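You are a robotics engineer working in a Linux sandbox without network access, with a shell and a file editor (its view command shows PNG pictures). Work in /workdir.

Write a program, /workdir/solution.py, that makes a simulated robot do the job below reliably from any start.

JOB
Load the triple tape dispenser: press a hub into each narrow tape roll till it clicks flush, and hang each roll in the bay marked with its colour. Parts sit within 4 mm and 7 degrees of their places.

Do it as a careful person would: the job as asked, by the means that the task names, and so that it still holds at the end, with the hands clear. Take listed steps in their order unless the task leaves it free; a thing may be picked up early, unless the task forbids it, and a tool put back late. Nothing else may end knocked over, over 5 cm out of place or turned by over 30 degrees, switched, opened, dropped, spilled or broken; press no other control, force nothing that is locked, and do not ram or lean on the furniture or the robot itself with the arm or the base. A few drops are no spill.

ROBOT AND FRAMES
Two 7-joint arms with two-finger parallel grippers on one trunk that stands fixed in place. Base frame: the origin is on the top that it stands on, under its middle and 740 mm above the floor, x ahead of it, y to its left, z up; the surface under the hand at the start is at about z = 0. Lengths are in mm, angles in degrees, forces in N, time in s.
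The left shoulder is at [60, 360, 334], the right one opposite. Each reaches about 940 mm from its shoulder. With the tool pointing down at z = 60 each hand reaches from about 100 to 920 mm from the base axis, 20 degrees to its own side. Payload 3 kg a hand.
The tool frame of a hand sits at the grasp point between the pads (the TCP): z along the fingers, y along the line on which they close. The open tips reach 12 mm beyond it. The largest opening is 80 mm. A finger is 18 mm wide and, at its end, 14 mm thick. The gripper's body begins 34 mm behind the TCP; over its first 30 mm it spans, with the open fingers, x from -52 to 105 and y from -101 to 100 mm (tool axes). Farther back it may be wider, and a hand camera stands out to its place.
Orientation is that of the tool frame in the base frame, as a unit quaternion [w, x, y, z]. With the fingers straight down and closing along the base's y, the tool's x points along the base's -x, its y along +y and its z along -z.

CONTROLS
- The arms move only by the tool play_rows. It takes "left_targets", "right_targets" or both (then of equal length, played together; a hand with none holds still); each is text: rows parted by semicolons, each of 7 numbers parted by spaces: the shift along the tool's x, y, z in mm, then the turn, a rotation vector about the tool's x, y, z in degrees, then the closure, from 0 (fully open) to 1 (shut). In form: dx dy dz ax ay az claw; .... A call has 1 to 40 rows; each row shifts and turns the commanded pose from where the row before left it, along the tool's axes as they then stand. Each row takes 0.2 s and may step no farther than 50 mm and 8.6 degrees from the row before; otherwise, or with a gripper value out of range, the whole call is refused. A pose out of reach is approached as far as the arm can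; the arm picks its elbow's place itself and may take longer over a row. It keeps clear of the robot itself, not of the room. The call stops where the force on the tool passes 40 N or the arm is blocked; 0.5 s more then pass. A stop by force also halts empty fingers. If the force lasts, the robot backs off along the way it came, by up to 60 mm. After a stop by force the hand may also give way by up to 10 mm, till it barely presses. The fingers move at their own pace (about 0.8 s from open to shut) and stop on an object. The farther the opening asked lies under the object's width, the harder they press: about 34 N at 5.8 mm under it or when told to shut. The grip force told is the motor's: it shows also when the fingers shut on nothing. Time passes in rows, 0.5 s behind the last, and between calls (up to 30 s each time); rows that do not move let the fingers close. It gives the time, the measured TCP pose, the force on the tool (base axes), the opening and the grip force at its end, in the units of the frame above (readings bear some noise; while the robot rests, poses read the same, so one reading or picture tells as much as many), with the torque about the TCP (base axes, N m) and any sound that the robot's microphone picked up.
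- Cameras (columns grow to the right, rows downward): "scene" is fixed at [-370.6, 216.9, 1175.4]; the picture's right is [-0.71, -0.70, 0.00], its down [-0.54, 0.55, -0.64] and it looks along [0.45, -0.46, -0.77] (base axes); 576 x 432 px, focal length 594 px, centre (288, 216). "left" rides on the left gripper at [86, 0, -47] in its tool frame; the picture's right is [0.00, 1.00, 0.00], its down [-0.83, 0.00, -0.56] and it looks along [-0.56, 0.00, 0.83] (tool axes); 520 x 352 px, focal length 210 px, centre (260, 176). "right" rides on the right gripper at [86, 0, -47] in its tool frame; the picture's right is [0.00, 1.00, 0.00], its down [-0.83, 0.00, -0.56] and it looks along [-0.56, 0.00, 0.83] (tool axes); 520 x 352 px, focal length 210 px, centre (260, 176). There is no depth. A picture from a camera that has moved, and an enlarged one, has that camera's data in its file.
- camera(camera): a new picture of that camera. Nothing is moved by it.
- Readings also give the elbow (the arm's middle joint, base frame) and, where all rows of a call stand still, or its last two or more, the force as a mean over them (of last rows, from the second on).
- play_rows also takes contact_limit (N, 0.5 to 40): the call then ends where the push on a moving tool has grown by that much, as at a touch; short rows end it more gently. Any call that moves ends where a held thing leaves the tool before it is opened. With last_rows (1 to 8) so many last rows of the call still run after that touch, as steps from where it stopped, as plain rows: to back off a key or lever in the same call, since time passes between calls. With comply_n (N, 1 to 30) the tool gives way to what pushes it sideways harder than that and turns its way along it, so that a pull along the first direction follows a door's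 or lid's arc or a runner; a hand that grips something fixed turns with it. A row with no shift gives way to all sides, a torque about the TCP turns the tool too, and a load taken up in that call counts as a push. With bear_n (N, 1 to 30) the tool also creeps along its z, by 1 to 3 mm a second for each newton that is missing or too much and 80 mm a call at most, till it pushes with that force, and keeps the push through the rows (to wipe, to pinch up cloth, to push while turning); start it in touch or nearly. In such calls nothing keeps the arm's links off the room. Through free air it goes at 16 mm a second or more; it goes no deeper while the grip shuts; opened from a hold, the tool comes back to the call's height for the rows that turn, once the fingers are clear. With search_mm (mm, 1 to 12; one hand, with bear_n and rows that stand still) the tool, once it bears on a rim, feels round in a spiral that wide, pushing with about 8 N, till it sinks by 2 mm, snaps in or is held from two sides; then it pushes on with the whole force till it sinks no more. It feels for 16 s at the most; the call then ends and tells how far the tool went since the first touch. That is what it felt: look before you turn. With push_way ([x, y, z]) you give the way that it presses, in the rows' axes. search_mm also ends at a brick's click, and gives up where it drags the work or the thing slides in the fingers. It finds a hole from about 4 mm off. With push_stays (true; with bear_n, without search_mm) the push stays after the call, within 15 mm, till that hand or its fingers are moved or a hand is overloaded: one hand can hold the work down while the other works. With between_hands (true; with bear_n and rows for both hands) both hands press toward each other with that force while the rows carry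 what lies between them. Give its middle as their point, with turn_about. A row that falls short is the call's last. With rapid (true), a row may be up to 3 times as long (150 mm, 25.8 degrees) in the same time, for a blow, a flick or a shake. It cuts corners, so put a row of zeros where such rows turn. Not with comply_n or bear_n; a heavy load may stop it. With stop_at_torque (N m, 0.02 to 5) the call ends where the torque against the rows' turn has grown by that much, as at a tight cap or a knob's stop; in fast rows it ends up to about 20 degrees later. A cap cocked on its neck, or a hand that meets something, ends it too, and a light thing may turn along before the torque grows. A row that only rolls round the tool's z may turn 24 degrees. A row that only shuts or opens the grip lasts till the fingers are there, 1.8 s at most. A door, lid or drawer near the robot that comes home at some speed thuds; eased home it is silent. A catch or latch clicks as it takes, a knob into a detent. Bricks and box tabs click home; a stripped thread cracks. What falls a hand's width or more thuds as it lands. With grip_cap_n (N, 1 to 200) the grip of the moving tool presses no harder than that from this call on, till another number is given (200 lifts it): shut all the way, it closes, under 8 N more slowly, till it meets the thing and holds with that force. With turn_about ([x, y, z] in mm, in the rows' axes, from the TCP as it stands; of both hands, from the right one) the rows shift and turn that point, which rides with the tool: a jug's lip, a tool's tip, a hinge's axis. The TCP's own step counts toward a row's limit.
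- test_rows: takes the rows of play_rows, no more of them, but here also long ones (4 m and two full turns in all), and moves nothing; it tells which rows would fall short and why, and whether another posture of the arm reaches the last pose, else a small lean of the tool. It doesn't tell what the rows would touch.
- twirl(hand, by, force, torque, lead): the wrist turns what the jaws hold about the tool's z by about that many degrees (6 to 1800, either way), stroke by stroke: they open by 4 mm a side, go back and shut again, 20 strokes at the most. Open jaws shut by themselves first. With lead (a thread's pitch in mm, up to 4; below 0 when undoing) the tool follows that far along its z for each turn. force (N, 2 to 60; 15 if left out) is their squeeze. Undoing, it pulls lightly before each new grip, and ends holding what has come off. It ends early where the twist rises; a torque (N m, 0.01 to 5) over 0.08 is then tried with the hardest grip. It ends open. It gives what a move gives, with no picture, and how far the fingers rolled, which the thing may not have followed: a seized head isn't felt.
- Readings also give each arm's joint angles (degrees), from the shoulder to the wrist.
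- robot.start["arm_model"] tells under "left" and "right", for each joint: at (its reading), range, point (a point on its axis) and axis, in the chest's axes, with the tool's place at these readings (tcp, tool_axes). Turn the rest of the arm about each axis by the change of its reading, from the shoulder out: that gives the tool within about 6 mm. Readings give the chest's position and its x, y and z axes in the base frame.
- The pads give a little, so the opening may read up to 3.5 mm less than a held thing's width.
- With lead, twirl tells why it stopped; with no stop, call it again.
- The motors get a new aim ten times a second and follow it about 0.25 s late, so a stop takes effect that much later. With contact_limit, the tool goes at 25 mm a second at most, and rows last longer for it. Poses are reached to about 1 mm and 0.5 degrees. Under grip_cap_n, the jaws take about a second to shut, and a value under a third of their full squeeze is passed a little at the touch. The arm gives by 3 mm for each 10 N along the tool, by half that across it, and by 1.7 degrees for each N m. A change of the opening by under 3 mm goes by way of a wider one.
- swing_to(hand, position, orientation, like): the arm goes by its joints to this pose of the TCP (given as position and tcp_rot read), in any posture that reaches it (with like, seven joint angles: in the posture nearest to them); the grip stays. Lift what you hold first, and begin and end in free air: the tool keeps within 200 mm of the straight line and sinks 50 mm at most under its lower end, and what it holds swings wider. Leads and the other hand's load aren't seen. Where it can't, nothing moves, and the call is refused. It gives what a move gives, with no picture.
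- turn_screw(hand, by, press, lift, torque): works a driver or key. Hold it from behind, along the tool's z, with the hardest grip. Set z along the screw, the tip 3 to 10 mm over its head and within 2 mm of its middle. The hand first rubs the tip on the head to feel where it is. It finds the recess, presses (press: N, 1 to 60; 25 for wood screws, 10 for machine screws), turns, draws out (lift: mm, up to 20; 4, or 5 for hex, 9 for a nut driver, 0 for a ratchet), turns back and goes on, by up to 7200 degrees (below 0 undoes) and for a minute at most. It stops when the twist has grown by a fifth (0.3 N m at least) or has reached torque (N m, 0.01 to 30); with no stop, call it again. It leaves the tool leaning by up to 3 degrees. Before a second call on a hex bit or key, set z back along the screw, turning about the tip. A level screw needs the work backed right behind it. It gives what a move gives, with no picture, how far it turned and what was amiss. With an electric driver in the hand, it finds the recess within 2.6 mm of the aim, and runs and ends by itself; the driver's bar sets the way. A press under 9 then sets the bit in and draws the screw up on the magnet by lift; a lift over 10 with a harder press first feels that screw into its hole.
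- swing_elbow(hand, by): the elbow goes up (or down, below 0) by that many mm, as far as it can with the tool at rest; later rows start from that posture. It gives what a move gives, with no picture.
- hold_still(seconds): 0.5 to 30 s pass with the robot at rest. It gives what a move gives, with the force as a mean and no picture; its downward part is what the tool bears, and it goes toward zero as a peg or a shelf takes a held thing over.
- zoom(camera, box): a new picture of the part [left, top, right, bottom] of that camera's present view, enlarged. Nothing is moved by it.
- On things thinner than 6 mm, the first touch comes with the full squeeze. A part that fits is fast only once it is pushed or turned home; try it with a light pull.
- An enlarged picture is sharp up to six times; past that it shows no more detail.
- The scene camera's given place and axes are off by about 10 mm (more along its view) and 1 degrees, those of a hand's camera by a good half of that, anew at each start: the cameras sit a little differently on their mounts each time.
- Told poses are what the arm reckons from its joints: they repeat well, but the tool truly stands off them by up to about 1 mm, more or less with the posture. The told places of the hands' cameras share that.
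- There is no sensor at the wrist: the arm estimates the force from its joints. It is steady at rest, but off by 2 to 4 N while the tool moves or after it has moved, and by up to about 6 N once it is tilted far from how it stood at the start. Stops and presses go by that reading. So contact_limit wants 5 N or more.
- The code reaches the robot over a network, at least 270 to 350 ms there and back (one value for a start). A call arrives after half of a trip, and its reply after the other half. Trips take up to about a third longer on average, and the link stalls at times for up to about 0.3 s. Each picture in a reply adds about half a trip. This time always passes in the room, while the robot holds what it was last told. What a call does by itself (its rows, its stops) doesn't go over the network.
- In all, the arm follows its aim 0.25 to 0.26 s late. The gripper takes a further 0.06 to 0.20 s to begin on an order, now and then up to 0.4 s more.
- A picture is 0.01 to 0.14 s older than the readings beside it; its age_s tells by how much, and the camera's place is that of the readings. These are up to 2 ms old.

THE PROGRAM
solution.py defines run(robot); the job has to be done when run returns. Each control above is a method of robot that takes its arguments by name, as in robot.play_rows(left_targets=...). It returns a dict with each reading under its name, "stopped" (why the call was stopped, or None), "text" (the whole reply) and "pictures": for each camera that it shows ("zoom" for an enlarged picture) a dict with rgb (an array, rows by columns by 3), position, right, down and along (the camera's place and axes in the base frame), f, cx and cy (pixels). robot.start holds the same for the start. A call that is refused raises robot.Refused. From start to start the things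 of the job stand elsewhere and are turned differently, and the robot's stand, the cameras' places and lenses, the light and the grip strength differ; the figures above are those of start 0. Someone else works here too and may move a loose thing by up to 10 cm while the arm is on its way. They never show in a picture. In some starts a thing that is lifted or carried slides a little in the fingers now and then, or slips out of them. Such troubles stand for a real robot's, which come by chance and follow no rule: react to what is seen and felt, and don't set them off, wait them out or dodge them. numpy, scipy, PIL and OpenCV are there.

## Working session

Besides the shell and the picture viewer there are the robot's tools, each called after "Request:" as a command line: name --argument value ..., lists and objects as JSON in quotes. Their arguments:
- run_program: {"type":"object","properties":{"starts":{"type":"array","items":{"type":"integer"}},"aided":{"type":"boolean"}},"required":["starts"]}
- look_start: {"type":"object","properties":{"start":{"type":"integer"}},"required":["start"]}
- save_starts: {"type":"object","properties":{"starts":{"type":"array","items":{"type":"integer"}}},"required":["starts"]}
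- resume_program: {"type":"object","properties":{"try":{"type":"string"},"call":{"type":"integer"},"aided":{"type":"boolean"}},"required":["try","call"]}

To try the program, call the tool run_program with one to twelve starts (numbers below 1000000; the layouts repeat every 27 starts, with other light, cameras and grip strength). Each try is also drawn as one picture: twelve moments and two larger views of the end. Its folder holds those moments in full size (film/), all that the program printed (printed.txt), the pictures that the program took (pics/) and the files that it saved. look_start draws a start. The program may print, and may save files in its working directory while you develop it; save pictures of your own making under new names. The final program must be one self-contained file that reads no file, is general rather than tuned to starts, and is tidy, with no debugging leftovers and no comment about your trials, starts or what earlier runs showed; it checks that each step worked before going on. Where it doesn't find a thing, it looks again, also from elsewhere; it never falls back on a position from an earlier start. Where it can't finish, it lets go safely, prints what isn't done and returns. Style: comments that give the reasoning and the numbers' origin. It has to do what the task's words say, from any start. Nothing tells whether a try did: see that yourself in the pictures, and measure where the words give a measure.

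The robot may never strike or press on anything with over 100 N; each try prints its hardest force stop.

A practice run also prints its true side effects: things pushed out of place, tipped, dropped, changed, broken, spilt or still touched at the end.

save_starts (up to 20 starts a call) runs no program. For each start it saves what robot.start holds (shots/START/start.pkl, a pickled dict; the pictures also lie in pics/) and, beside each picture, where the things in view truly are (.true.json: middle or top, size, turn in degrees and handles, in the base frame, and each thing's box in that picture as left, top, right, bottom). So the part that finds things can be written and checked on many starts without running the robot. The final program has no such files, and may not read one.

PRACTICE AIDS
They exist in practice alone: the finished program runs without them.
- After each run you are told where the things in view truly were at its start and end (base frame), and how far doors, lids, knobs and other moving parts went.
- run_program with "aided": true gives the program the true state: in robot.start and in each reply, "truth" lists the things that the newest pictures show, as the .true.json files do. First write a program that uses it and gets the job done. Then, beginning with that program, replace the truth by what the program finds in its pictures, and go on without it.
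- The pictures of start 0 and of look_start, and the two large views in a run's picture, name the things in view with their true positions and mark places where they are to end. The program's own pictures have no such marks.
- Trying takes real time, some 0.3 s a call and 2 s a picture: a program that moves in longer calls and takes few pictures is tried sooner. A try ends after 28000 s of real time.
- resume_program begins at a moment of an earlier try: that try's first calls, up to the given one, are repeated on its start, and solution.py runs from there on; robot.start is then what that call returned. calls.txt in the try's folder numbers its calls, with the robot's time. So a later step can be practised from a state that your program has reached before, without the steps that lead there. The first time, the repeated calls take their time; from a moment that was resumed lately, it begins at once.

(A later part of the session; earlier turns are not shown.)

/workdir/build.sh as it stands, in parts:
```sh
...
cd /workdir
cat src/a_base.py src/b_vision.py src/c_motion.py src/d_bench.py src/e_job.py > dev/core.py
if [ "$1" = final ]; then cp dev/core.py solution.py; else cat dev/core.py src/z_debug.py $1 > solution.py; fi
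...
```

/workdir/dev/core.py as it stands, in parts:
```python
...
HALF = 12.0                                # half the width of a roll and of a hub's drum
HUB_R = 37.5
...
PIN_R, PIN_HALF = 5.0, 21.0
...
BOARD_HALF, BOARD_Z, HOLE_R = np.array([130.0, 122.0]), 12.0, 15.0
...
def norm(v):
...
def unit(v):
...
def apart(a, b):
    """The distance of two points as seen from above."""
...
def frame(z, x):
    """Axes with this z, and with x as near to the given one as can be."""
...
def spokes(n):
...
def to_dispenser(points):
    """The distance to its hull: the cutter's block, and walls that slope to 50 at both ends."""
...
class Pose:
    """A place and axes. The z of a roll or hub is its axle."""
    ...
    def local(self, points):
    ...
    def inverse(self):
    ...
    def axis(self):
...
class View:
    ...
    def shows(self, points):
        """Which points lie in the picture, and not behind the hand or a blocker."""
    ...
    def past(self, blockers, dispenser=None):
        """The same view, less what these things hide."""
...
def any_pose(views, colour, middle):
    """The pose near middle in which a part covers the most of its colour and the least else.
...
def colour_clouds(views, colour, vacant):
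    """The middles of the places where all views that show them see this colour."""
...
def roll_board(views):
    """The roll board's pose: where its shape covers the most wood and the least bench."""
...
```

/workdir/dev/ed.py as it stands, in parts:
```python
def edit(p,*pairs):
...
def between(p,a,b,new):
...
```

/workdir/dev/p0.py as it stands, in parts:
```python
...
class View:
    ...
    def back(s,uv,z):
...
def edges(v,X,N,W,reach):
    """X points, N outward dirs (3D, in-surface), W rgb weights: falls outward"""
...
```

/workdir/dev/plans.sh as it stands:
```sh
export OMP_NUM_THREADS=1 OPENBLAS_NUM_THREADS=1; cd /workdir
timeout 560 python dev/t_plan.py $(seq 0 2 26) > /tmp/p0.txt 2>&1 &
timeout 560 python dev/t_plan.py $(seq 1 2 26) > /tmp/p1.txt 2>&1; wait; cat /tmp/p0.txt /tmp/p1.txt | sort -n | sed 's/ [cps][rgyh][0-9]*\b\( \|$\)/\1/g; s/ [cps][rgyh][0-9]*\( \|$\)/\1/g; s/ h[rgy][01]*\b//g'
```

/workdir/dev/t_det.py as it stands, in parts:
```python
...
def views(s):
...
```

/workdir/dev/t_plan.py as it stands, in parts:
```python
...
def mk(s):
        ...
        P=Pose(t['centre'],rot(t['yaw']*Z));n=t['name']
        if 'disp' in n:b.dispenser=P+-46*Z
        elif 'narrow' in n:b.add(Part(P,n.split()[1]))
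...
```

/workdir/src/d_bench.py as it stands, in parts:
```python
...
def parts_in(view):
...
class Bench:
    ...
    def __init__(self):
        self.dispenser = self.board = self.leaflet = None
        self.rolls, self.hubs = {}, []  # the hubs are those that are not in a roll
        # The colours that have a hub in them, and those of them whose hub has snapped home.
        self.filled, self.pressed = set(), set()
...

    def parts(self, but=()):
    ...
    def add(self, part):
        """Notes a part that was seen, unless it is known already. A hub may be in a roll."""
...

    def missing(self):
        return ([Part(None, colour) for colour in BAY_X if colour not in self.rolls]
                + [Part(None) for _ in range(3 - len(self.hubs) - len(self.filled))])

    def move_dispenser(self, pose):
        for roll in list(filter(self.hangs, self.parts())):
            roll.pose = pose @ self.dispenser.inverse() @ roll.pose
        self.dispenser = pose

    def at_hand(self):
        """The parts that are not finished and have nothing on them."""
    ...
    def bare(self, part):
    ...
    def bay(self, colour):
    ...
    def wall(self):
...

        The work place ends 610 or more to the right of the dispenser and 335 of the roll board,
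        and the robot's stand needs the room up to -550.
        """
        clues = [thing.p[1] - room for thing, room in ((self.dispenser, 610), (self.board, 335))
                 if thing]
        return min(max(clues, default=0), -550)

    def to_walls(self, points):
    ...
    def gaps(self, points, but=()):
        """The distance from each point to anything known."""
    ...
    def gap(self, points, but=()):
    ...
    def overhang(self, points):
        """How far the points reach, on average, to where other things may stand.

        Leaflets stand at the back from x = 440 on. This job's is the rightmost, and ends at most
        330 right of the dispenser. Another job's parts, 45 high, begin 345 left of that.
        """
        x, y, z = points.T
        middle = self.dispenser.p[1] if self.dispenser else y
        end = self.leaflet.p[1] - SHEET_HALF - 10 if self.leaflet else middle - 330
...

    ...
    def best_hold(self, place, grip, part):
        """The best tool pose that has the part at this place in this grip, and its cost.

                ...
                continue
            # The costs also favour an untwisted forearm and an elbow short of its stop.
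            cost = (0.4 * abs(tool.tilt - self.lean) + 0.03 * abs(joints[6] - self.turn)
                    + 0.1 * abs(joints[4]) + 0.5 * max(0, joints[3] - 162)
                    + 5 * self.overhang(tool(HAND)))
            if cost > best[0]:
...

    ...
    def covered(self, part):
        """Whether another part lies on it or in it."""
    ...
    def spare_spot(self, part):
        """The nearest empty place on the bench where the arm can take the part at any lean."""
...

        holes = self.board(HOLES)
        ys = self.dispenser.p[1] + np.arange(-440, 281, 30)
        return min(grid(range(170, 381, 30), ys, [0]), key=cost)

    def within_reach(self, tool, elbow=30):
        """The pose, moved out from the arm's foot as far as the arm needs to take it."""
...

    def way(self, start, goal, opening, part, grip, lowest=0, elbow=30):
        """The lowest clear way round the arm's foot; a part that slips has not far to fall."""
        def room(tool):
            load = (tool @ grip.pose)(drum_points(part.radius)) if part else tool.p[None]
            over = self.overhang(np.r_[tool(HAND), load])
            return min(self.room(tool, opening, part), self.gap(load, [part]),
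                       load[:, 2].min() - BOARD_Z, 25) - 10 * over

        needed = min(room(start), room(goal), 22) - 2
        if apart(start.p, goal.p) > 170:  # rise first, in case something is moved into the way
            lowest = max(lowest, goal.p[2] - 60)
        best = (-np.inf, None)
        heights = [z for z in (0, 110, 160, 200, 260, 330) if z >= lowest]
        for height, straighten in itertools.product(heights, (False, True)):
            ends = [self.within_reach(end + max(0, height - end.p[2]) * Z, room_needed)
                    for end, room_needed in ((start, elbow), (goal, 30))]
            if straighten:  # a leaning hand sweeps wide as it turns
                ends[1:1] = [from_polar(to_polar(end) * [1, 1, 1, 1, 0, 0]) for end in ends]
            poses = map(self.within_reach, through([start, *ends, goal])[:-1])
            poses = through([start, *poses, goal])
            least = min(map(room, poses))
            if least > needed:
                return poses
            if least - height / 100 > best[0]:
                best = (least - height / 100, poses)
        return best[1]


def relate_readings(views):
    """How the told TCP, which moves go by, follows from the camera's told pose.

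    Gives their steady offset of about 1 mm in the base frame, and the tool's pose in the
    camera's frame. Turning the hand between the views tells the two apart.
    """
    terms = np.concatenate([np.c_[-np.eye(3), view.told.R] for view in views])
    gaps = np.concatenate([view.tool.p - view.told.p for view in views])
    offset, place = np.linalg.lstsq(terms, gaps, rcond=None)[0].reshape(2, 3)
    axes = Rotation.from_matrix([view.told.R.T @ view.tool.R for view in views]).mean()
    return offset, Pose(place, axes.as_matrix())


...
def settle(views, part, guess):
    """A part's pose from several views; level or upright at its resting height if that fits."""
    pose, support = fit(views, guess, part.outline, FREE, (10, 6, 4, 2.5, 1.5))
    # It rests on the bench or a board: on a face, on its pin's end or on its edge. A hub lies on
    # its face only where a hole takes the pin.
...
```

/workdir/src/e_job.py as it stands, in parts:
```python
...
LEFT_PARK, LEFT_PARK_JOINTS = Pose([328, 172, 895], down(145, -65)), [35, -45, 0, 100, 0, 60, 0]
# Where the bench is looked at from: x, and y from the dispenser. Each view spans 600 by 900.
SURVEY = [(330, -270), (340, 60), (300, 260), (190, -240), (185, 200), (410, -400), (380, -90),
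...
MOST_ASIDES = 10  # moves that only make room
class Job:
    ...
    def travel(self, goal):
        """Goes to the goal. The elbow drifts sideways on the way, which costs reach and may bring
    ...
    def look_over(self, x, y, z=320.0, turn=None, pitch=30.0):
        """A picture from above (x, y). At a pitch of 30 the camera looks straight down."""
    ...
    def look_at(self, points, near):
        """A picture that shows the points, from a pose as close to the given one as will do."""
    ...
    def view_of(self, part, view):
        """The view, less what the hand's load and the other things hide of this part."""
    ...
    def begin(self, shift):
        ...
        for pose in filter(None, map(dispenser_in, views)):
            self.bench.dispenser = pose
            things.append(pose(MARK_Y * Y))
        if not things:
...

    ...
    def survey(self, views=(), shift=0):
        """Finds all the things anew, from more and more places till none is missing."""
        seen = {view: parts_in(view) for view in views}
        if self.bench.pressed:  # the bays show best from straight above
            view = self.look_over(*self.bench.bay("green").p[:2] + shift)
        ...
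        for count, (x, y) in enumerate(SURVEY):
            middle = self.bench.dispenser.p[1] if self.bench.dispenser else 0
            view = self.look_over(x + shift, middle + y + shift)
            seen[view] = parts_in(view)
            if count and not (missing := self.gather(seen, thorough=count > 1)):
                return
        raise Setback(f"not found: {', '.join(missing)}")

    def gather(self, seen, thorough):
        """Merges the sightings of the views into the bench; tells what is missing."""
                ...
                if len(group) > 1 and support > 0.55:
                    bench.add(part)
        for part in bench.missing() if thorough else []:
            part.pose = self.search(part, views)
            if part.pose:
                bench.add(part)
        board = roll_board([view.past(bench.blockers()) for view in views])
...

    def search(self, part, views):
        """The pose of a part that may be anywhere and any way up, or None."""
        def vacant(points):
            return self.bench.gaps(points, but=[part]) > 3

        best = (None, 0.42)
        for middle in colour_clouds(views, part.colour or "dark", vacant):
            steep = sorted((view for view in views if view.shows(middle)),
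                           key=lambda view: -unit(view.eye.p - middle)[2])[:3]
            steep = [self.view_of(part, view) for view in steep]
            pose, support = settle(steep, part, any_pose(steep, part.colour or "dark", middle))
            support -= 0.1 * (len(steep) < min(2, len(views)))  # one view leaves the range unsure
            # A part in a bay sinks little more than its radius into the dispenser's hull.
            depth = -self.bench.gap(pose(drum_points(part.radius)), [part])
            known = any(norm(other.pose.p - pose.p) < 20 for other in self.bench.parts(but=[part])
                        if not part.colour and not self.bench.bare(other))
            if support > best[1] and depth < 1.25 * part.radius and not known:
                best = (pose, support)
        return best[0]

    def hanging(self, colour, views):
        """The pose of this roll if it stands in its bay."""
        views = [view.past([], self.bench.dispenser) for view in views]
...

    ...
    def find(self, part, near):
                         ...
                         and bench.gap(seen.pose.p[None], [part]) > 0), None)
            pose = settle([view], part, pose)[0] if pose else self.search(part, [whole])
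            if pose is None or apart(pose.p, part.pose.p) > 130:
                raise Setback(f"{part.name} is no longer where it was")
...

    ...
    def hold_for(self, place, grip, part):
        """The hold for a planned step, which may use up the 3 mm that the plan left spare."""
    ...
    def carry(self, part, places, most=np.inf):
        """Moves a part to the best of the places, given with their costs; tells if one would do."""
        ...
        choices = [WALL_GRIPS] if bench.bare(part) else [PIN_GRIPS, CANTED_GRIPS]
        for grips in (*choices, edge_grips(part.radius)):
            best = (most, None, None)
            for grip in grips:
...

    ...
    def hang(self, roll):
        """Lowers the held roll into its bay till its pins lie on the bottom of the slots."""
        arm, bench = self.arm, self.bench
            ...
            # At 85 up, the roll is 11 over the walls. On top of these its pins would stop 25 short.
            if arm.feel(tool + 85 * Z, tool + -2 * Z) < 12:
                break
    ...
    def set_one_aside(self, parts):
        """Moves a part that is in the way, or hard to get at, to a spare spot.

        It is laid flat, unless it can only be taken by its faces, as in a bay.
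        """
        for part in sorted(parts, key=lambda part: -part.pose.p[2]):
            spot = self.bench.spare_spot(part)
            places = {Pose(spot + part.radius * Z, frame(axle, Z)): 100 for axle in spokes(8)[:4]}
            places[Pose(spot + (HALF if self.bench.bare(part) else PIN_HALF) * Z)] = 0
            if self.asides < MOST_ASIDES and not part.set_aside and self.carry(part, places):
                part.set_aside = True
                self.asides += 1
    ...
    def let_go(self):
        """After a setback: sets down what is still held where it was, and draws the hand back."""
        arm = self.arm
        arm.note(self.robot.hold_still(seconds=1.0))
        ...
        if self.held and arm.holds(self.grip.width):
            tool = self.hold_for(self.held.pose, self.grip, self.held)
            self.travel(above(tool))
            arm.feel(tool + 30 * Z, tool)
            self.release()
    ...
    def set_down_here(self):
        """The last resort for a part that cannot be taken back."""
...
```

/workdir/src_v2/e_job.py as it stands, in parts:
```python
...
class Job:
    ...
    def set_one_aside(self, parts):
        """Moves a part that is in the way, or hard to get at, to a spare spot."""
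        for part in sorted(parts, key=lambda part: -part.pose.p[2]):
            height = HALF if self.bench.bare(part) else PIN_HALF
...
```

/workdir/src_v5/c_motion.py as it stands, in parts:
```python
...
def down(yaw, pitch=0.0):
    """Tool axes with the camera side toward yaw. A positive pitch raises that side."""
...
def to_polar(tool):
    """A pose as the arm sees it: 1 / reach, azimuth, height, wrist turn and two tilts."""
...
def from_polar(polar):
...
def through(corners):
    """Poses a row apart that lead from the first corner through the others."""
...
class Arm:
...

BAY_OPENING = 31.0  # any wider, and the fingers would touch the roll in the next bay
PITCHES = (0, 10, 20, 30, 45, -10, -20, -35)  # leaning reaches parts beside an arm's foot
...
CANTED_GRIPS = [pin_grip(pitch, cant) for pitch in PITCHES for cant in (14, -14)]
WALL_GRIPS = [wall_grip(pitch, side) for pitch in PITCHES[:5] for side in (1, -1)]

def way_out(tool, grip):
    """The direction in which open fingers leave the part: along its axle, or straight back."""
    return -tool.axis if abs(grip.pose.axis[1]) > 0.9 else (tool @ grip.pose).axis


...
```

```bash
cd /workdir && export OMP_NUM_THREADS=1 && python - <<'E'
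import sys;sys.path.insert(0,'dev')
from ed import *
edit('c_motion.py',
("""BAY_OPENING = 31.0""","""def span_grip(pitch):
    \"\"\"Across a hub's drum, which leaves 2.5 of play a side, and 3 to the gripper's body.\"\"\"
    return Grip(Pose(6.5 * Z, down(0, pitch).T), 2 * HUB_R, 80.0)


BAY_OPENING = 31.0"""),
("""WALL_GRIPS = [""","""# For a hub that has lodged in a gap, with its pin out of reach.
SPAN_GRIPS = [span_grip(pitch) for pitch in range(30, 151, 15)]
WALL_GRIPS = ["""),
("""    return -tool.axis if abs(grip.pose.axis[1]) > 0.9 else (tool @ grip.pose).axis
""","""    return (tool @ grip.pose).axis if grip.width < 2 * HALF else -tool.axis
"""))
edit('d_bench.py',
("""        self.dispenser = self.board = self.leaflet = None
""","""        self.dispenser = self.board = self.leaflet = None
        self.middle = None              # the work place's y: the dispenser's, when first seen
"""),
("""            roll.pose = pose @ self.dispenser.inverse() @ roll.pose
""","""            roll.pose = pose @ self.dispenser.inverse() @ roll.pose
        if not self.dispenser:
            self.middle = pose.p[1]
"""),
("""        The work place ends 610 or more to the right of the dispenser and 335 of the roll board,
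        and the robot's stand needs the room up to -550.
        \"\"\"
        clues = [thing.p[1] - room for thing, room in ((self.dispenser, 610), (self.board, 335))
                 if thing]
        return min(max(clues, default=0), -550)
""","""        The work place ends 610 or more to the right of its middle and 335 of the roll board's,
        and the robot's stand needs the room up to -550.
        \"\"\"
        if not self.dispenser:
            return -550
        return min(max(self.middle - 610, self.board.p[1] - 335 if self.board else -np.inf), -550)
"""),
("""        330 right of the dispenser. Another job's parts, 45 high, begin 345 left of that.""",
"""        330 right of the middle. Another job's parts, 45 high, begin 345 left of the middle."""),
("middle = self.dispenser.p[1] if self.dispenser else y","middle = self.middle if self.dispenser else y"),
("ys = self.dispenser.p[1] + np.arange","ys = self.middle + np.arange"),
("""            # The costs also favour an untwisted forearm and an elbow short of its stop.
""","""            # The costs also favour an untwisted forearm, and elbow and wrist short of their stops.
"""),
("""                    + 5 * self.overhang(tool(HAND)))""","""                    + max(0, abs(joints[6] + 45) - 130) + 5 * self.overhang(tool(HAND)))"""),
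("""    def within_reach(""","""    def spare_places(self, part):
        \"\"\"Places at a spare spot, with their costs. It stands only if it cannot be laid flat.\"\"\"
        spot = self.spare_spot(part)
        places = {Pose(spot + part.radius * Z, frame(axle, Z)): 100 for axle in spokes(8)[:4]}
        return {Pose(spot + (HALF if self.bare(part) else PIN_HALF) * Z): 0, **places}

    def within_reach("""),
("""    # It rests on the bench or a board: on a face""","""    if views[0].dispenser and to_dispenser(views[0].dispenser.local(pose.p)) < 0:
        return pose, support
    # It rests on the bench or a board: on a face"""))
between('d_bench.py',"    def way(self","def relate_readings",'''    def way(self, start, goal, opening, part, grip, lowest=0, elbow=30):
        """The lowest clear way round the arm's foot; a part that slips has not far to fall."""
        def load(tool):
            return (tool @ grip.pose)(drum_points(part.radius)) if part else tool.p[None]

        def room(tool):
            over = self.overhang(np.r_[tool(HAND), load(tool)])
            return min(self.room(tool, opening, part), self.gap(load(tool), [part]),
                       load(tool)[:, 2].min() - BOARD_Z, 25) - 10 * over

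        def cleared(tool):  # a part leaves and enters the dispenser straight up and down
            sunk = self.dispenser and to_dispenser(self.dispenser.local(load(tool))).min() < 8
            return cleared(tool + 10 * Z) if sunk else tool

        def straight(tool):
            return from_polar(to_polar(tool) * [1, 1, 1, 1, 0, 0])

        first, last = cleared(start), cleared(goal)
        needed = min(room(first), room(last), 22) - 2
        if apart(start.p, goal.p) > 170:  # rise first, in case something is moved into the way
            lowest = max(lowest, goal.p[2] - 60)
        best = (-np.inf, None)
        for height in (z for z in (0, 110, 160, 200, 260, 330) if z >= lowest):
            tops = [end + max(0, height - end.p[2]) * Z for end in (first, last)]
            one, other = self.within_reach(tops[0], elbow), self.within_reach(tops[1])
            # A leaning hand sweeps wide as it turns, so it may straighten up aloft or as it rises.
            for middle in ([one, other], [one, straight(one), straight(other), other],
                           [self.within_reach(straight(top), elbow) for top in tops]):
                poses = map(self.within_reach, through([start, first, *middle, last, goal])[:-1])
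                poses = through([start, *poses, goal])
                least = min(room(cleared(pose) if min(apart(pose.p, [start.p, goal.p])) < 1
                                 else pose) for pose in poses)
                if least > needed:
                    return poses
                if least - height / 100 > best[0]:
                    best = (least - height / 100, poses)
        return best[1]


''')
edit('e_job.py',
("x, and y from the dispenser.","x, and y from the middle."),
("            self.bench.dispenser = pose\n","            self.bench.move_dispenser(pose)\n"),
("""            middle = self.bench.dispenser.p[1] if self.bench.dispenser else 0
            view = self.look_over(x + shift, middle + y + shift)
            seen[view] = parts_in(view)
            if count and not (missing := self.gather(seen, thorough=count > 1)):
""","""            view = self.look_over(x + shift, (self.bench.middle or 0) + y + shift)
            seen[view] = parts_in(view)
            if count and not (missing := self.gather(seen, earlier, thorough=count > 1)):
"""),
("""        seen = {view: parts_in(view) for view in views}
""","""        seen, earlier = {view: parts_in(view) for view in views}, self.bench.parts()
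"""),
("def gather(self, seen, thorough):","def gather(self, seen, earlier, thorough):"),
("""                bench.add(part)
        board = roll_board(""","""                bench.add(part)
        for part in earlier:  # one that another has fallen on cannot be seen, but is still there
            if bench.covered(part) and part.colour in [lost.colour for lost in bench.missing()]:
                bench.add(part)
        board = roll_board("""),
("""            if arm.feel(tool + 85 * Z, tool + -2 * Z) < 12:""","""            # It sinks the last 2 by itself, since a push on the pins can spring the hub's catch.
            if arm.feel(tool + 85 * Z, tool + 2 * Z) < 8:"""),
("""into its bay till its pins lie on the bottom of the slots.""","""into its bay, with its pins in the slots."""),
("""        for grips in (*choices, edge_grips(part.radius)):
""","""        for grips in (*choices, edge_grips(part.radius), [] if part.colour else SPAN_GRIPS):
"""),
("""        \"\"\"Moves a part that is in the way, or hard to get at, to a spare spot.

        It is laid flat, unless it can only be taken by its faces, as in a bay.
        \"\"\"
""","""        \"\"\"Moves a part that is in the way, or hard to get at, to a spare spot.\"\"\"
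"""),
("""            spot = self.bench.spare_spot(part)
            places = {Pose(spot + part.radius * Z, frame(axle, Z)): 100 for axle in spokes(8)[:4]}
            places[Pose(spot + (HALF if self.bench.bare(part) else PIN_HALF) * Z)] = 0
            if self.asides < MOST_ASIDES and not part.set_aside and self.carry(part, places):
""","""            if (self.asides < MOST_ASIDES and not part.set_aside
                    and self.carry(part, self.bench.spare_places(part))):
"""),
("""        \"\"\"After a setback: sets down what is still held where it was, and draws the hand back.\"\"\"
""","""        \"\"\"After a setback: puts back what is still held, or aside, and draws the hand back.\"\"\"
"""),
("""            tool = self.hold_for(self.held.pose, self.grip, self.held)
            self.travel(above(tool))
""","""            for place in (self.held.pose, *self.bench.spare_places(self.held)):
                if tool := self.bench.best_hold(place, self.grip, self.held)[1]:
                    break
            else:
                return self.set_down_here()
            self.travel(above(tool))
"""),
("""            pose = settle([view], part, pose)[0] if pose else self.search(part, [whole])
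""","""            if pose:
                pose = settle([view], part, pose)[0]
            else:
                pose = self.search(part, [whole, self.look_at(rim, near + 90 * Z)])
"""))
between('e_job.py',"    def search(self","    def hanging",'''    def search(self, part, views):
        """The pose of a part that may be anywhere and any way up, or None."""
        def vacant(points):  # from 480 left of the middle on, the other job has black parts too
            return (bench.gaps(points, but=[part]) > 3) & (points[:, 1] < bench.middle + 400)

        bench, best = self.bench, (None, 0.42)
        for middle in colour_clouds(views, part.colour or "dark", vacant):
            steep = sorted((view for view in views if view.shows(middle)),
                           key=lambda view: -unit(view.eye.p - middle)[2])[:3]
            steep = [self.view_of(part, view) for view in steep]
            pose, support = settle(steep, part, any_pose(steep, part.colour or "dark", middle))
            support -= 0.1 * (len(steep) < 2)  # one view leaves the range unsure
            rim = pose(drum_points(part.radius))
            # A part in a bay sinks little more than its radius into the dispenser's hull. An
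            # outline that lies behind a known part has only borrowed that part's edges.
            if (support > best[1] and -bench.gap(rim, [part]) < 1.25 * part.radius
                    and max(view.past(view.blockers).shows(rim).mean() for view in steep) > 0.35
                    and pose.p[1] < bench.middle + 440):
                best = (pose, support)
        return best[0]

''')
s=open('dev/t_plan.py').read()
s=s.replace("if 'disp' in n:b.dispenser=P+-46*Z","if 'disp' in n:b.move_dispenser(P+-46*Z)")
open('dev/t_plan.py','w').write(s)
s=open('dev/t_search.py').read()
s=s.replace("if 'disp' in n:b.dispenser=P+-46*Z","if 'disp' in n:b.move_dispenser(P+-46*Z)")
open('dev/t_search.py','w').write(s)
E
./build.sh; python dev/mksearch.py; python dev/t_search.py
```

```text
1854 solution.py
179 201
(9, 2) 020_start2@24 green [330.0, -408.0, 20.0] t8 n3/3 none 
(12, 2) 021_start29@264 green [415.0, -267.0, 66.0] t90 n3/7 poor [  4.6  -1.2 -12. ] dt0
(26, 2) 021_start39@22 green [240.0, -510.0, 20.0] t9 n3/3 none 
(77, 3) 025_start70@268 yellow [345.0, -501.0, 61.0] t98 n3/4 poor [5.6 6.8 5. ] dt8
(86, 2) 028_start100@214 green [352.0, -175.0, 66.0] t90 n3/5 poor [ 3.2  3.1 -2.3] dt5
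(89, 1) 028_start105@146 red [633.0, -532.0, 54.0] t90 n5/5 none 
(90, 1) 028_start105@185 red [633.0, -532.0, 54.0] t90 n5/7 wrong [ 30.4 -86.1 -18.8] dt8
(106, 5) 028_start81@181 None [340.0, -350.0, 106.0] t42 n3/4 wrong [-210.1  211.4  -82. ] dt42
(119, 2) 028_start83@188 green [650.0, -265.0, 54.0] t90 n4/4 none 
(120, 3) 028_start83@241 yellow [326.0, -235.0, 66.0] t90 n4/4 poor [  0.4   0.6 -12. ] dt0
(125, 3) 028_start88@267 yellow [447.0, -609.0, 21.0] t10 n3/3 none 
(128, 3) 028_start90@321 yellow [627.0, -528.0, 54.0] t90 n8/8 none 
(130, 2) 028_start93@21 green [240.0, -510.0, 20.0] t9 n3/3 none 
(132, 2) 028_start93@229 green [686.0, -322.0, 54.0] t90 n8/8 none 
(147, 2) 029_start137@21 green [330.0, -408.0, 20.0] t8 n3/3 none 
(153, 4) 029_start143@250 None [377.0, -358.0, 33.0] t164 n4/4 wrong [-37.2  -3.4  35.6] dt14
(154, 3) 029_start143@271 yellow [349.0, -365.0, 47.0] t151 n3/3 none 
(154, 4) 029_start143@271 None [377.0, -358.0, 33.0] t164 n3/3 none 
(157, 4) 029_start146@127 None [429.0, -252.0, 38.0] t66 n3/4 poor [0.7 0.8 0.5] dt10
(158, 4) 029_start146@225 None [429.0, -252.0, 38.0] t66 n3/4 poor [0.  0.6 0.1] dt10
(160, 4) 029_start150@81 None [381.0, -494.0, 21.0] t164 n3/3 none 
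(165, 5) 029_start152@85 None [468.0, -348.0, 35.0] t51 n3/3 wrong [-388.2  172.9   -2. ] dt51
(166, 5) 029_start152@127 None [468.0, -348.0, 35.0] t51 n3/3 poor [-2.6  0.  -0.7] dt29
(167, 6) 029_start152@164 None [92.0, 28.0, 21.0] t164 n3/4 poor [ 4.4 -8.2  3. ] dt16
Counter({'ok': 177, 'none': 12, 'poor': 8, 'wrong': 4}) 3.1864406779661016 0.8735231467147371
```

```bash
cd /workdir && bash dev/plans.sh
```

```text
0 21s sw9 dev7 gap20@3w elbow99 lim3 ph30
1 21s sw12 dev7 gap22@0w elbow99 lim0 ph0
2 21s sw7 dev5 gap15@1w elbow38 lim0 ph20
3 21s sw7 dev4 gap8@11w elbow31 lim0 ph0 ph35(35,37)
4 20s sw9 dev6 gap18@9w elbow99 lim3 ph0
5 20s sw10 dev6 gap19@4w elbow20 lim0 ph30
6 19s sw6 dev5 gap11@3 elbow32 lim0 ph30
7 20s sw15 dev6 gap16@11w elbow99 lim0 ph0
8 24s sw10 dev5 gap17@7w elbow22 lim4 ph0 sr45(39,37)
9 20s sw13 dev7 gap16@8w elbow99 lim2 ph10
10 23s sw8 dev7 gap17@9w elbow99 lim1 ph0
11 21s sw6 dev6 gap22@7w elbow99 lim5 ph0
12 19s sw11 dev8 gap23@1w elbow99 lim0 ph20
13 22s sw11 dev7 gap18@5w elbow65 lim4 ph0 Ah33
14 22s sw8 dev6 gap18@10 elbow99 lim2 ph0
15 19s sw9 dev6 gap14@8w elbow99 lim4 ph10
16 21s sw9 dev6 gap20@8w elbow99 lim0 ph0
17 22s sw11 dev7 gap20@2w elbow99 lim5 ph0
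18 22s sw5 dev5 gap14@5w elbow33 lim0 ph0
19 21s sw5 dev3 gap22@1w elbow18 lim0 ph20
20 21s sw7 dev6 gap22@1w elbow19 lim0 ph30
21 21s sw13 dev5 gap19@3 elbow99 lim0 ph20
22 21s sw15 dev6 gap20@7w elbow99 lim2 ph10
23 20s sw10 dev7 gap21@11w elbow99 lim10 ph0
24 20s sw13 dev7 gap22@10w elbow99 lim6 ph0
25 21s sw7 dev6 gap16@3w elbow21 lim0 ph30
26 20s sw6 dev5 gap12@11w elbow37 lim6 ph0
```

```bash
cd /workdir && export OMP_NUM_THREADS=1 && python - <<'E'
import sys;sys.path.insert(0,'dev')
from ed import *
edit('d_bench.py',
("""            # The costs also favour an untwisted forearm, and elbow and wrist short of their stops.
""","""            # The costs also favour an untwisted forearm and an elbow short of its stop. With the
            # wrist straight and its last joint near a stop, the whole arm would swing round.
"""),
("""                    + max(0, abs(joints[6] + 45) - 130) + 5 * self.overhang(tool(HAND)))""",
"""                    + max(0, abs(joints[6] + 45) - 125) * (abs(joints[5]) < 12)
                    + 5 * self.overhang(tool(HAND)))"""),
("""    def missing(self):
""","""    def could_lie(self, part, pose):
        \"\"\"Whether a lost part can be at this pose, given what else is known.\"\"\"
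        # A part in a bay sinks little more than its radius into the dispenser's hull.
        return -self.gap(pose(drum_points(part.radius)), [part]) < 1.25 * part.radius and not any(
            norm(other.pose.p - pose.p) < 20 for other in self.parts(but=[part])
            if not part.colour and not self.bare(other))

    def missing(self):
"""))
between('e_job.py',"    def search(self","    def hanging",'''    def search(self, part, views):
        """The pose of a part that may be anywhere and any way up, or None."""
        def ours(points):  # the other job has black parts too, from 480 left of the middle on
            return points[..., 1] < bench.middle + 420

        def vacant(points):
            return (bench.gaps(points, but=[part]) > 3) & ours(points)

        bench, best = self.bench, (None, 0.42)
        for middle in colour_clouds(views, part.colour or "dark", vacant):
            steep = sorted((view for view in views if view.shows(middle)),
                           key=lambda view: -unit(view.eye.p - middle)[2])[:3]
            steep = [self.view_of(part, view) for view in steep]
            pose, support = settle(steep, part, any_pose(steep, part.colour or "dark", middle))
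            support -= 0.1 * (len(steep) < 2)  # one view leaves the range unsure
            # An outline that lies behind a known part has only borrowed that part's edges.
            rim = pose(drum_points(part.radius))
            in_sight = max(view.past(view.blockers).shows(rim).mean() for view in steep) > 0.35
            if support > best[1] and in_sight and ours(pose.p) and bench.could_lie(part, pose):
                best = (pose, support)
        return best[0]

''')
E
./build.sh; python dev/t_search2.py "[(157,4),(160,4),(165,5,3),(166,5),(167,6,3),(154,3),(153,4),(77,3,3)]"
```

```text
1864 solution.py
(157, 4) 029_start146 [429.0, -252.0, 38.0] 66 82.0
   clouds [array([ 415., -250.,   10.]), array([ 352., -601.,   80.]), array([ 451., -313.,   10.])]
   guess [ 432.  -250.4   38.4] 64 -> [ 429.3 -251.9   38.5] 59 0.61 3
   guess [ 359.7 -609.2   24.1] 21 -> [ 361.7 -605.3   23.6] 4 1.0 3
   guess [ 431.9 -379.6   40.4] 36 -> [ 432.7 -378.    46.6] 51 0.68 3
(160, 4) 029_start150 [381.0, -494.0, 21.0] 164 -168.0
   clouds [array([ 208., -223.,   80.]), array([ 64., -25., 122.]), array([ 262., -178.,   80.])]
   guess [ 214.2 -207.9   30.3] 5 -> [ 212.3 -207.2   23.4] 5 0.75 2
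   guess [ 37.6 -14.7  47.5] 77 -> [42.3 -8.  31.3] 39 0.38 2
   guess [ 211.6 -208.5   25. ] 5 -> [ 212.2 -207.1   23.1] 5 0.94 2
(165, 5, 3) 029_start152 [468.0, -348.0, 35.0] 51 51.0
   clouds [array([ 460., -349.,   10.]), array([  91., -178.,   66.]), array([-80.,   2.,  10.])]
   guess [ 462.1 -349.    33.3] 37 -> [ 468.6 -348.1   37.8] 30 0.62 3
   guess [  88.5 -176.    49. ] 3 -> [  79.8 -175.1   33. ] 0 0.73 1
   guess [-35.8  -0.5  82.2] 67 -> [-19.4  -2.2  99.6] 69 0.4 2
(166, 5) 029_start152 [468.0, -348.0, 35.0] 51 51.0
   clouds [array([ 82., -52., 136.]), array([ 460., -349.,   10.]), array([  91., -178.,   66.])]
   guess [ 78.4 -67.1 123.6] 73 -> [ 45.  -35.9  79.7] 72 0.36 2
   guess [ 461.3 -348.6   30.6] 31 -> [ 465.4 -348.    34.3] 22 0.53 3
   guess [  89.6 -180.6   43.1] 62 -> [  91.  -183.7   45.3] 67 0.51 2
(167, 6, 3) 029_start152 [92.0, 28.0, 21.0] 164 -9.0
   clouds [array([100.,  20.,  10.]), array([109., -52.,  94.]), array([ 46., -88., 136.])]
   guess [99.7 11.2 34.9] 12 -> [96.4 19.8 24. ] 0 0.58 2
   guess [117.5 -18.5  70.5] 13 -> [96.4 19.8 24. ] 0 0.58 2
   guess [ 80.7 -70.9 126.4] 74 -> [ 69.5 -65.2 115.6] 78 0.46 1
(154, 3) 029_start143 [349.0, -365.0, 47.0] 151 27.0
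   clouds [array([ 415., -520.,   10.]), array([ 379., -448.,   10.]), array([ 424., -394.,   24.])]
   guess [ 399.7 -431.5   77.1] 32 -> [ 398.2 -437.7   83.6] 26 0.12 3
   guess [ 377.6 -444.2   89.2] 45 -> [ 383.2 -449.6   84.1] 45 0.09 3
   guess [ 412.4 -395.9   77.9] 48 -> [ 430.4 -393.7   45.8] 21 0.14 3
(153, 4) 029_start143 [377.0, -358.0, 33.0] 164 155.0
   clouds [array([-80.,  -7.,  80.]), array([82., -7., 94.]), array([ 388., -376.,   10.])]
   guess [-54.5  -2.  114.9] 68 -> [-52.2  -1.7 116.6] 72 0.24 2
   guess [ 15.4  -3.6 164.2] 76 -> [  6.7  -3.8 161. ] 76 0.29 3
   guess [ 346.  -367.1   58.4] 43 -> [ 339.8 -361.4   68.6] 30 0.77 3
(77, 3, 3) 025_start70 [345.0, -501.0, 61.0] 98 128.0
   clouds [array([ 343., -511.,   52.]), array([325.,   2.,  38.]), array([ 388., -565.,   10.])]
   guess [ 352.6 -499.2   64.5] 88 -> [ 350.6 -494.2   66. ] 90 0.59 3
   guess [331.6  28.3  26.8] 38 -> [325.6  26.3  45.8] 37 0.39 2
   guess [ 333.  -583.2   30.5] 41 -> [ 351.5 -588.5   19. ] 45 0.09 3
```

View /tmp/a.png

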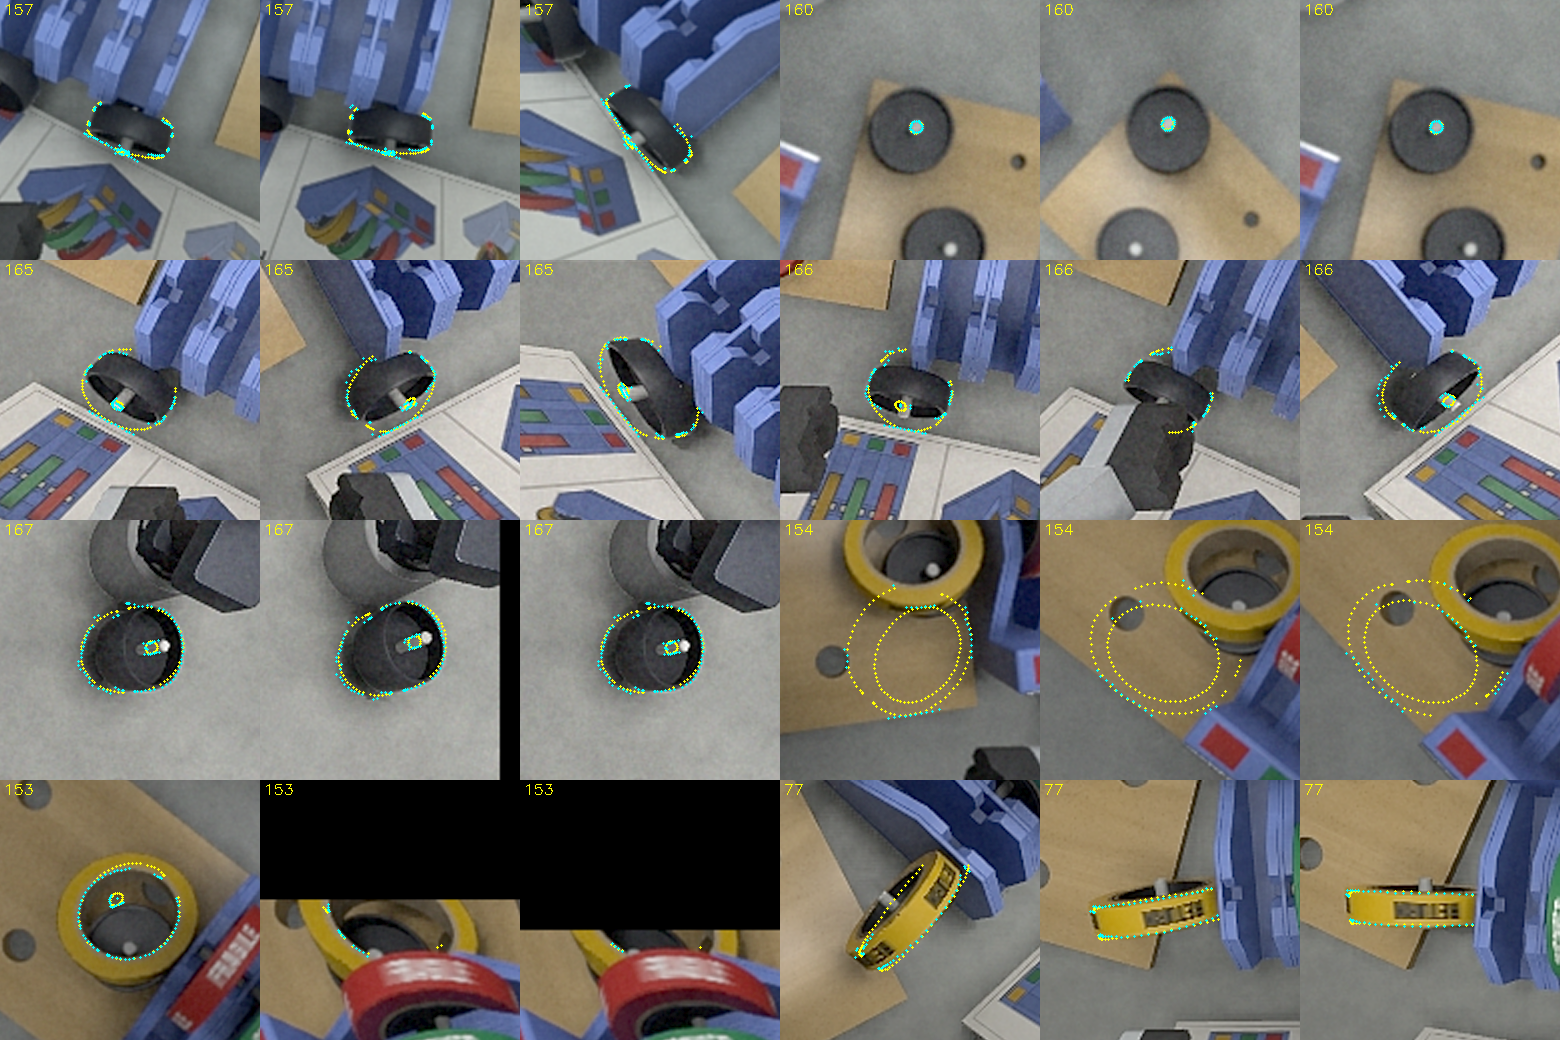

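```bash
cd /workdir && ls && wc -l src/*.py && cat build.sh && cat src/a_base.py
```

```text
build.sh
dev
pics
runs
shots
solution.py
src
src_v1
src_v2
src_v3
src_v4
src_v5
start0
  156 src/a_base.py
  476 src/b_vision.py
  230 src/c_motion.py
  374 src/d_bench.py
  558 src/e_job.py
   70 src/z_debug.py
 1864 total
#!/bin/bash
cd /workdir
cat src/a_base.py src/b_vision.py src/c_motion.py src/d_bench.py src/e_job.py > dev/core.py
if [ "$1" = final ]; then cp dev/core.py solution.py; else cat dev/core.py src/z_debug.py $1 > solution.py; fi
python -c "import solution" && wc -l solution.py
"""Loads the triple tape dispenser.

The right hand and its camera do the work:
1. look over the bench and calibrate the camera's mount on what it sees;
2. lay each roll over a hole of the roll board, as the hub's pin stands out of the roll;
3. take a hub by its pin and press it in till it snaps;
4. stand the roll on its edge, take it anew by its faces, and lower it into its bay.
Every step begins with a close look and ends with a check. The next step is always chosen from
what was seen last, so a thing that was moved or slipped is found again and dealt with anew.

Lengths are in mm, angles in degrees, forces in N.
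"""
import collections
import contextlib
import copy
import itertools
import re

import cv2
import numpy as np
from scipy.ndimage import uniform_filter
from scipy.optimize import least_squares
from scipy.spatial.transform import Rotation

X, Y, Z = np.eye(3)

# Sizes of the parts, as measured in calibrated pictures.
ROLL_R, TAPE_R, BORE_R = 54.0, 41.5, 38.0  # outside, border of tape and cardboard core, bore
WALL_R = (ROLL_R + BORE_R) / 2
HALF = 12.0                                # half the width of a roll and of a hub's drum
HUB_R = 37.5
# Where the corners of the chamfers at their rims appear, as radius and height.
ROLL_RIM, HUB_RIM = [(53.2, 11.7), (53.8, 11.1)], [(35.8, HALF), (HUB_R, 8.0)]
PIN_R, PIN_HALF = 5.0, 21.0
PIN_TOP = 43.5                             # between 42 on the bench and 45 in a board's hole
BOARD_HALF, BOARD_Z, HOLE_R = np.array([130.0, 122.0]), 12.0, 15.0
HOLES = np.array([[-70.0, -60.6, BOARD_Z], [70.0, -60.6, BOARD_Z], [0.0, 60.6, BOARD_Z]])
# The dispenser, in its own frame: x across the bays, y from the cutter to the back, z up.
BAY_X = {"red": -50.0, "green": 0.0, "yellow": 50.0}
DISPENSER_HALF = np.array([78.0, 105.0])
MARK_Y, MARK_Z, MARK_HALF = -86.0, 93.0, np.array([15.6, 10.7])
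WALL_Z, SLOT_Y, AXLE_Z = 90.0, 35.0, 70.0
# The leaflet is a sheet of A4 that leans back; its frame lies at the middle of its lower edge.
SHEET_HALF, UP_SHEET = 210.0, np.array([0.454, 0.0, 0.891])


class Setback(Exception):
    """A step did not work; the bench has to be looked at again."""


class Moved(Setback):
    """A part was found again at another place, so the step has to be planned anew."""


# ---------------------------------------------------------------------------------- geometry

def norm(v):
    return np.linalg.norm(v, axis=-1)


def unit(v):
    return v / norm(v)[..., None]


def rot(v):
    return Rotation.from_rotvec(v, degrees=True).as_matrix()


def rotvec(R):
    return Rotation.from_matrix(R).as_rotvec(degrees=True)


def bearing(v):
    return np.degrees(np.arctan2(v[1], v[0]))


def apart(a, b):
    """The distance of two points as seen from above."""
    return norm((a - b)[..., :2])


def frame(z, x):
    """Axes with this z, and with x as near to the given one as can be."""
    z = unit(z)
    x = unit(x - z * (x @ z))
    return np.c_[x, np.cross(z, x), z]


def spokes(n):
    angle = np.linspace(0, 2 * np.pi, n, endpoint=False)
    return np.c_[np.cos(angle), np.sin(angle), np.zeros(n)]


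def grid(xs, ys, zs):
    return np.array(list(itertools.product(xs, ys, zs)), float)


def outside(excess):
    """The distance to a box from how far a point lies beyond its faces; below 0 inside."""
    return norm(np.maximum(excess, 0)) + np.minimum(excess.max(-1), 0)


def to_cylinder(points, radius, half):
    return outside(np.c_[norm(points[:, :2]) - radius, abs(points[:, 2]) - half])


def to_dispenser(points):
    """The distance to its hull: the cutter's block, and walls that slope to 50 at both ends."""
    top = np.interp(points[..., 1], [-70, 0, 70, 105], [52, WALL_Z, WALL_Z, 52])
    walls = abs(points) - [*DISPENSER_HALF, 0]
    walls[..., 2] = 0.8 * (points[..., 2] - top)
    block = abs(points - MARK_Y * Y) - [DISPENSER_HALF[0], 19, MARK_Z + 2]
    return np.minimum(outside(walls), outside(block))


def to_leaflet(points):
    """The distance to the sheet and its stand, 265 high and 193 deep, with 5 to spare."""
    x, y, z = points.T
    ahead = points @ np.cross(UP_SHEET, Y)
    return outside(np.c_[ahead, abs(y) - SHEET_HALF, x - 193, z - 265]) - 5


class Pose:
    """A place and axes. The z of a roll or hub is its axle."""

    def __init__(self, p=(0, 0, 0), R=np.eye(3)):
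        self.p, self.R = np.array(p, float), np.array(R, float)

    def __matmul__(self, other):
        return Pose(self.p + self.R @ other.p, self.R @ other.R)

    def __add__(self, shift):
        return Pose(self.p + shift, self.R)

    def __call__(self, points):
        return np.asarray(points) @ self.R.T + self.p

    def local(self, points):
        return (points - self.p) @ self.R

    def inverse(self):
        return Pose(-self.p @ self.R, self.R.T)

    @property
    def axis(self):
        return self.R[:, 2]

    @property
    def tilt(self):
        return np.degrees(np.arccos(min(1.0, abs(self.R[2, 2]))))


def turned_like(pose, like):
    """The same place of a round part, with axes as near to those of another pose as can be."""
    return Pose(pose.p, frame(pose.axis * np.copysign(1, pose.axis @ like.axis), like.R[:, 0]))
```

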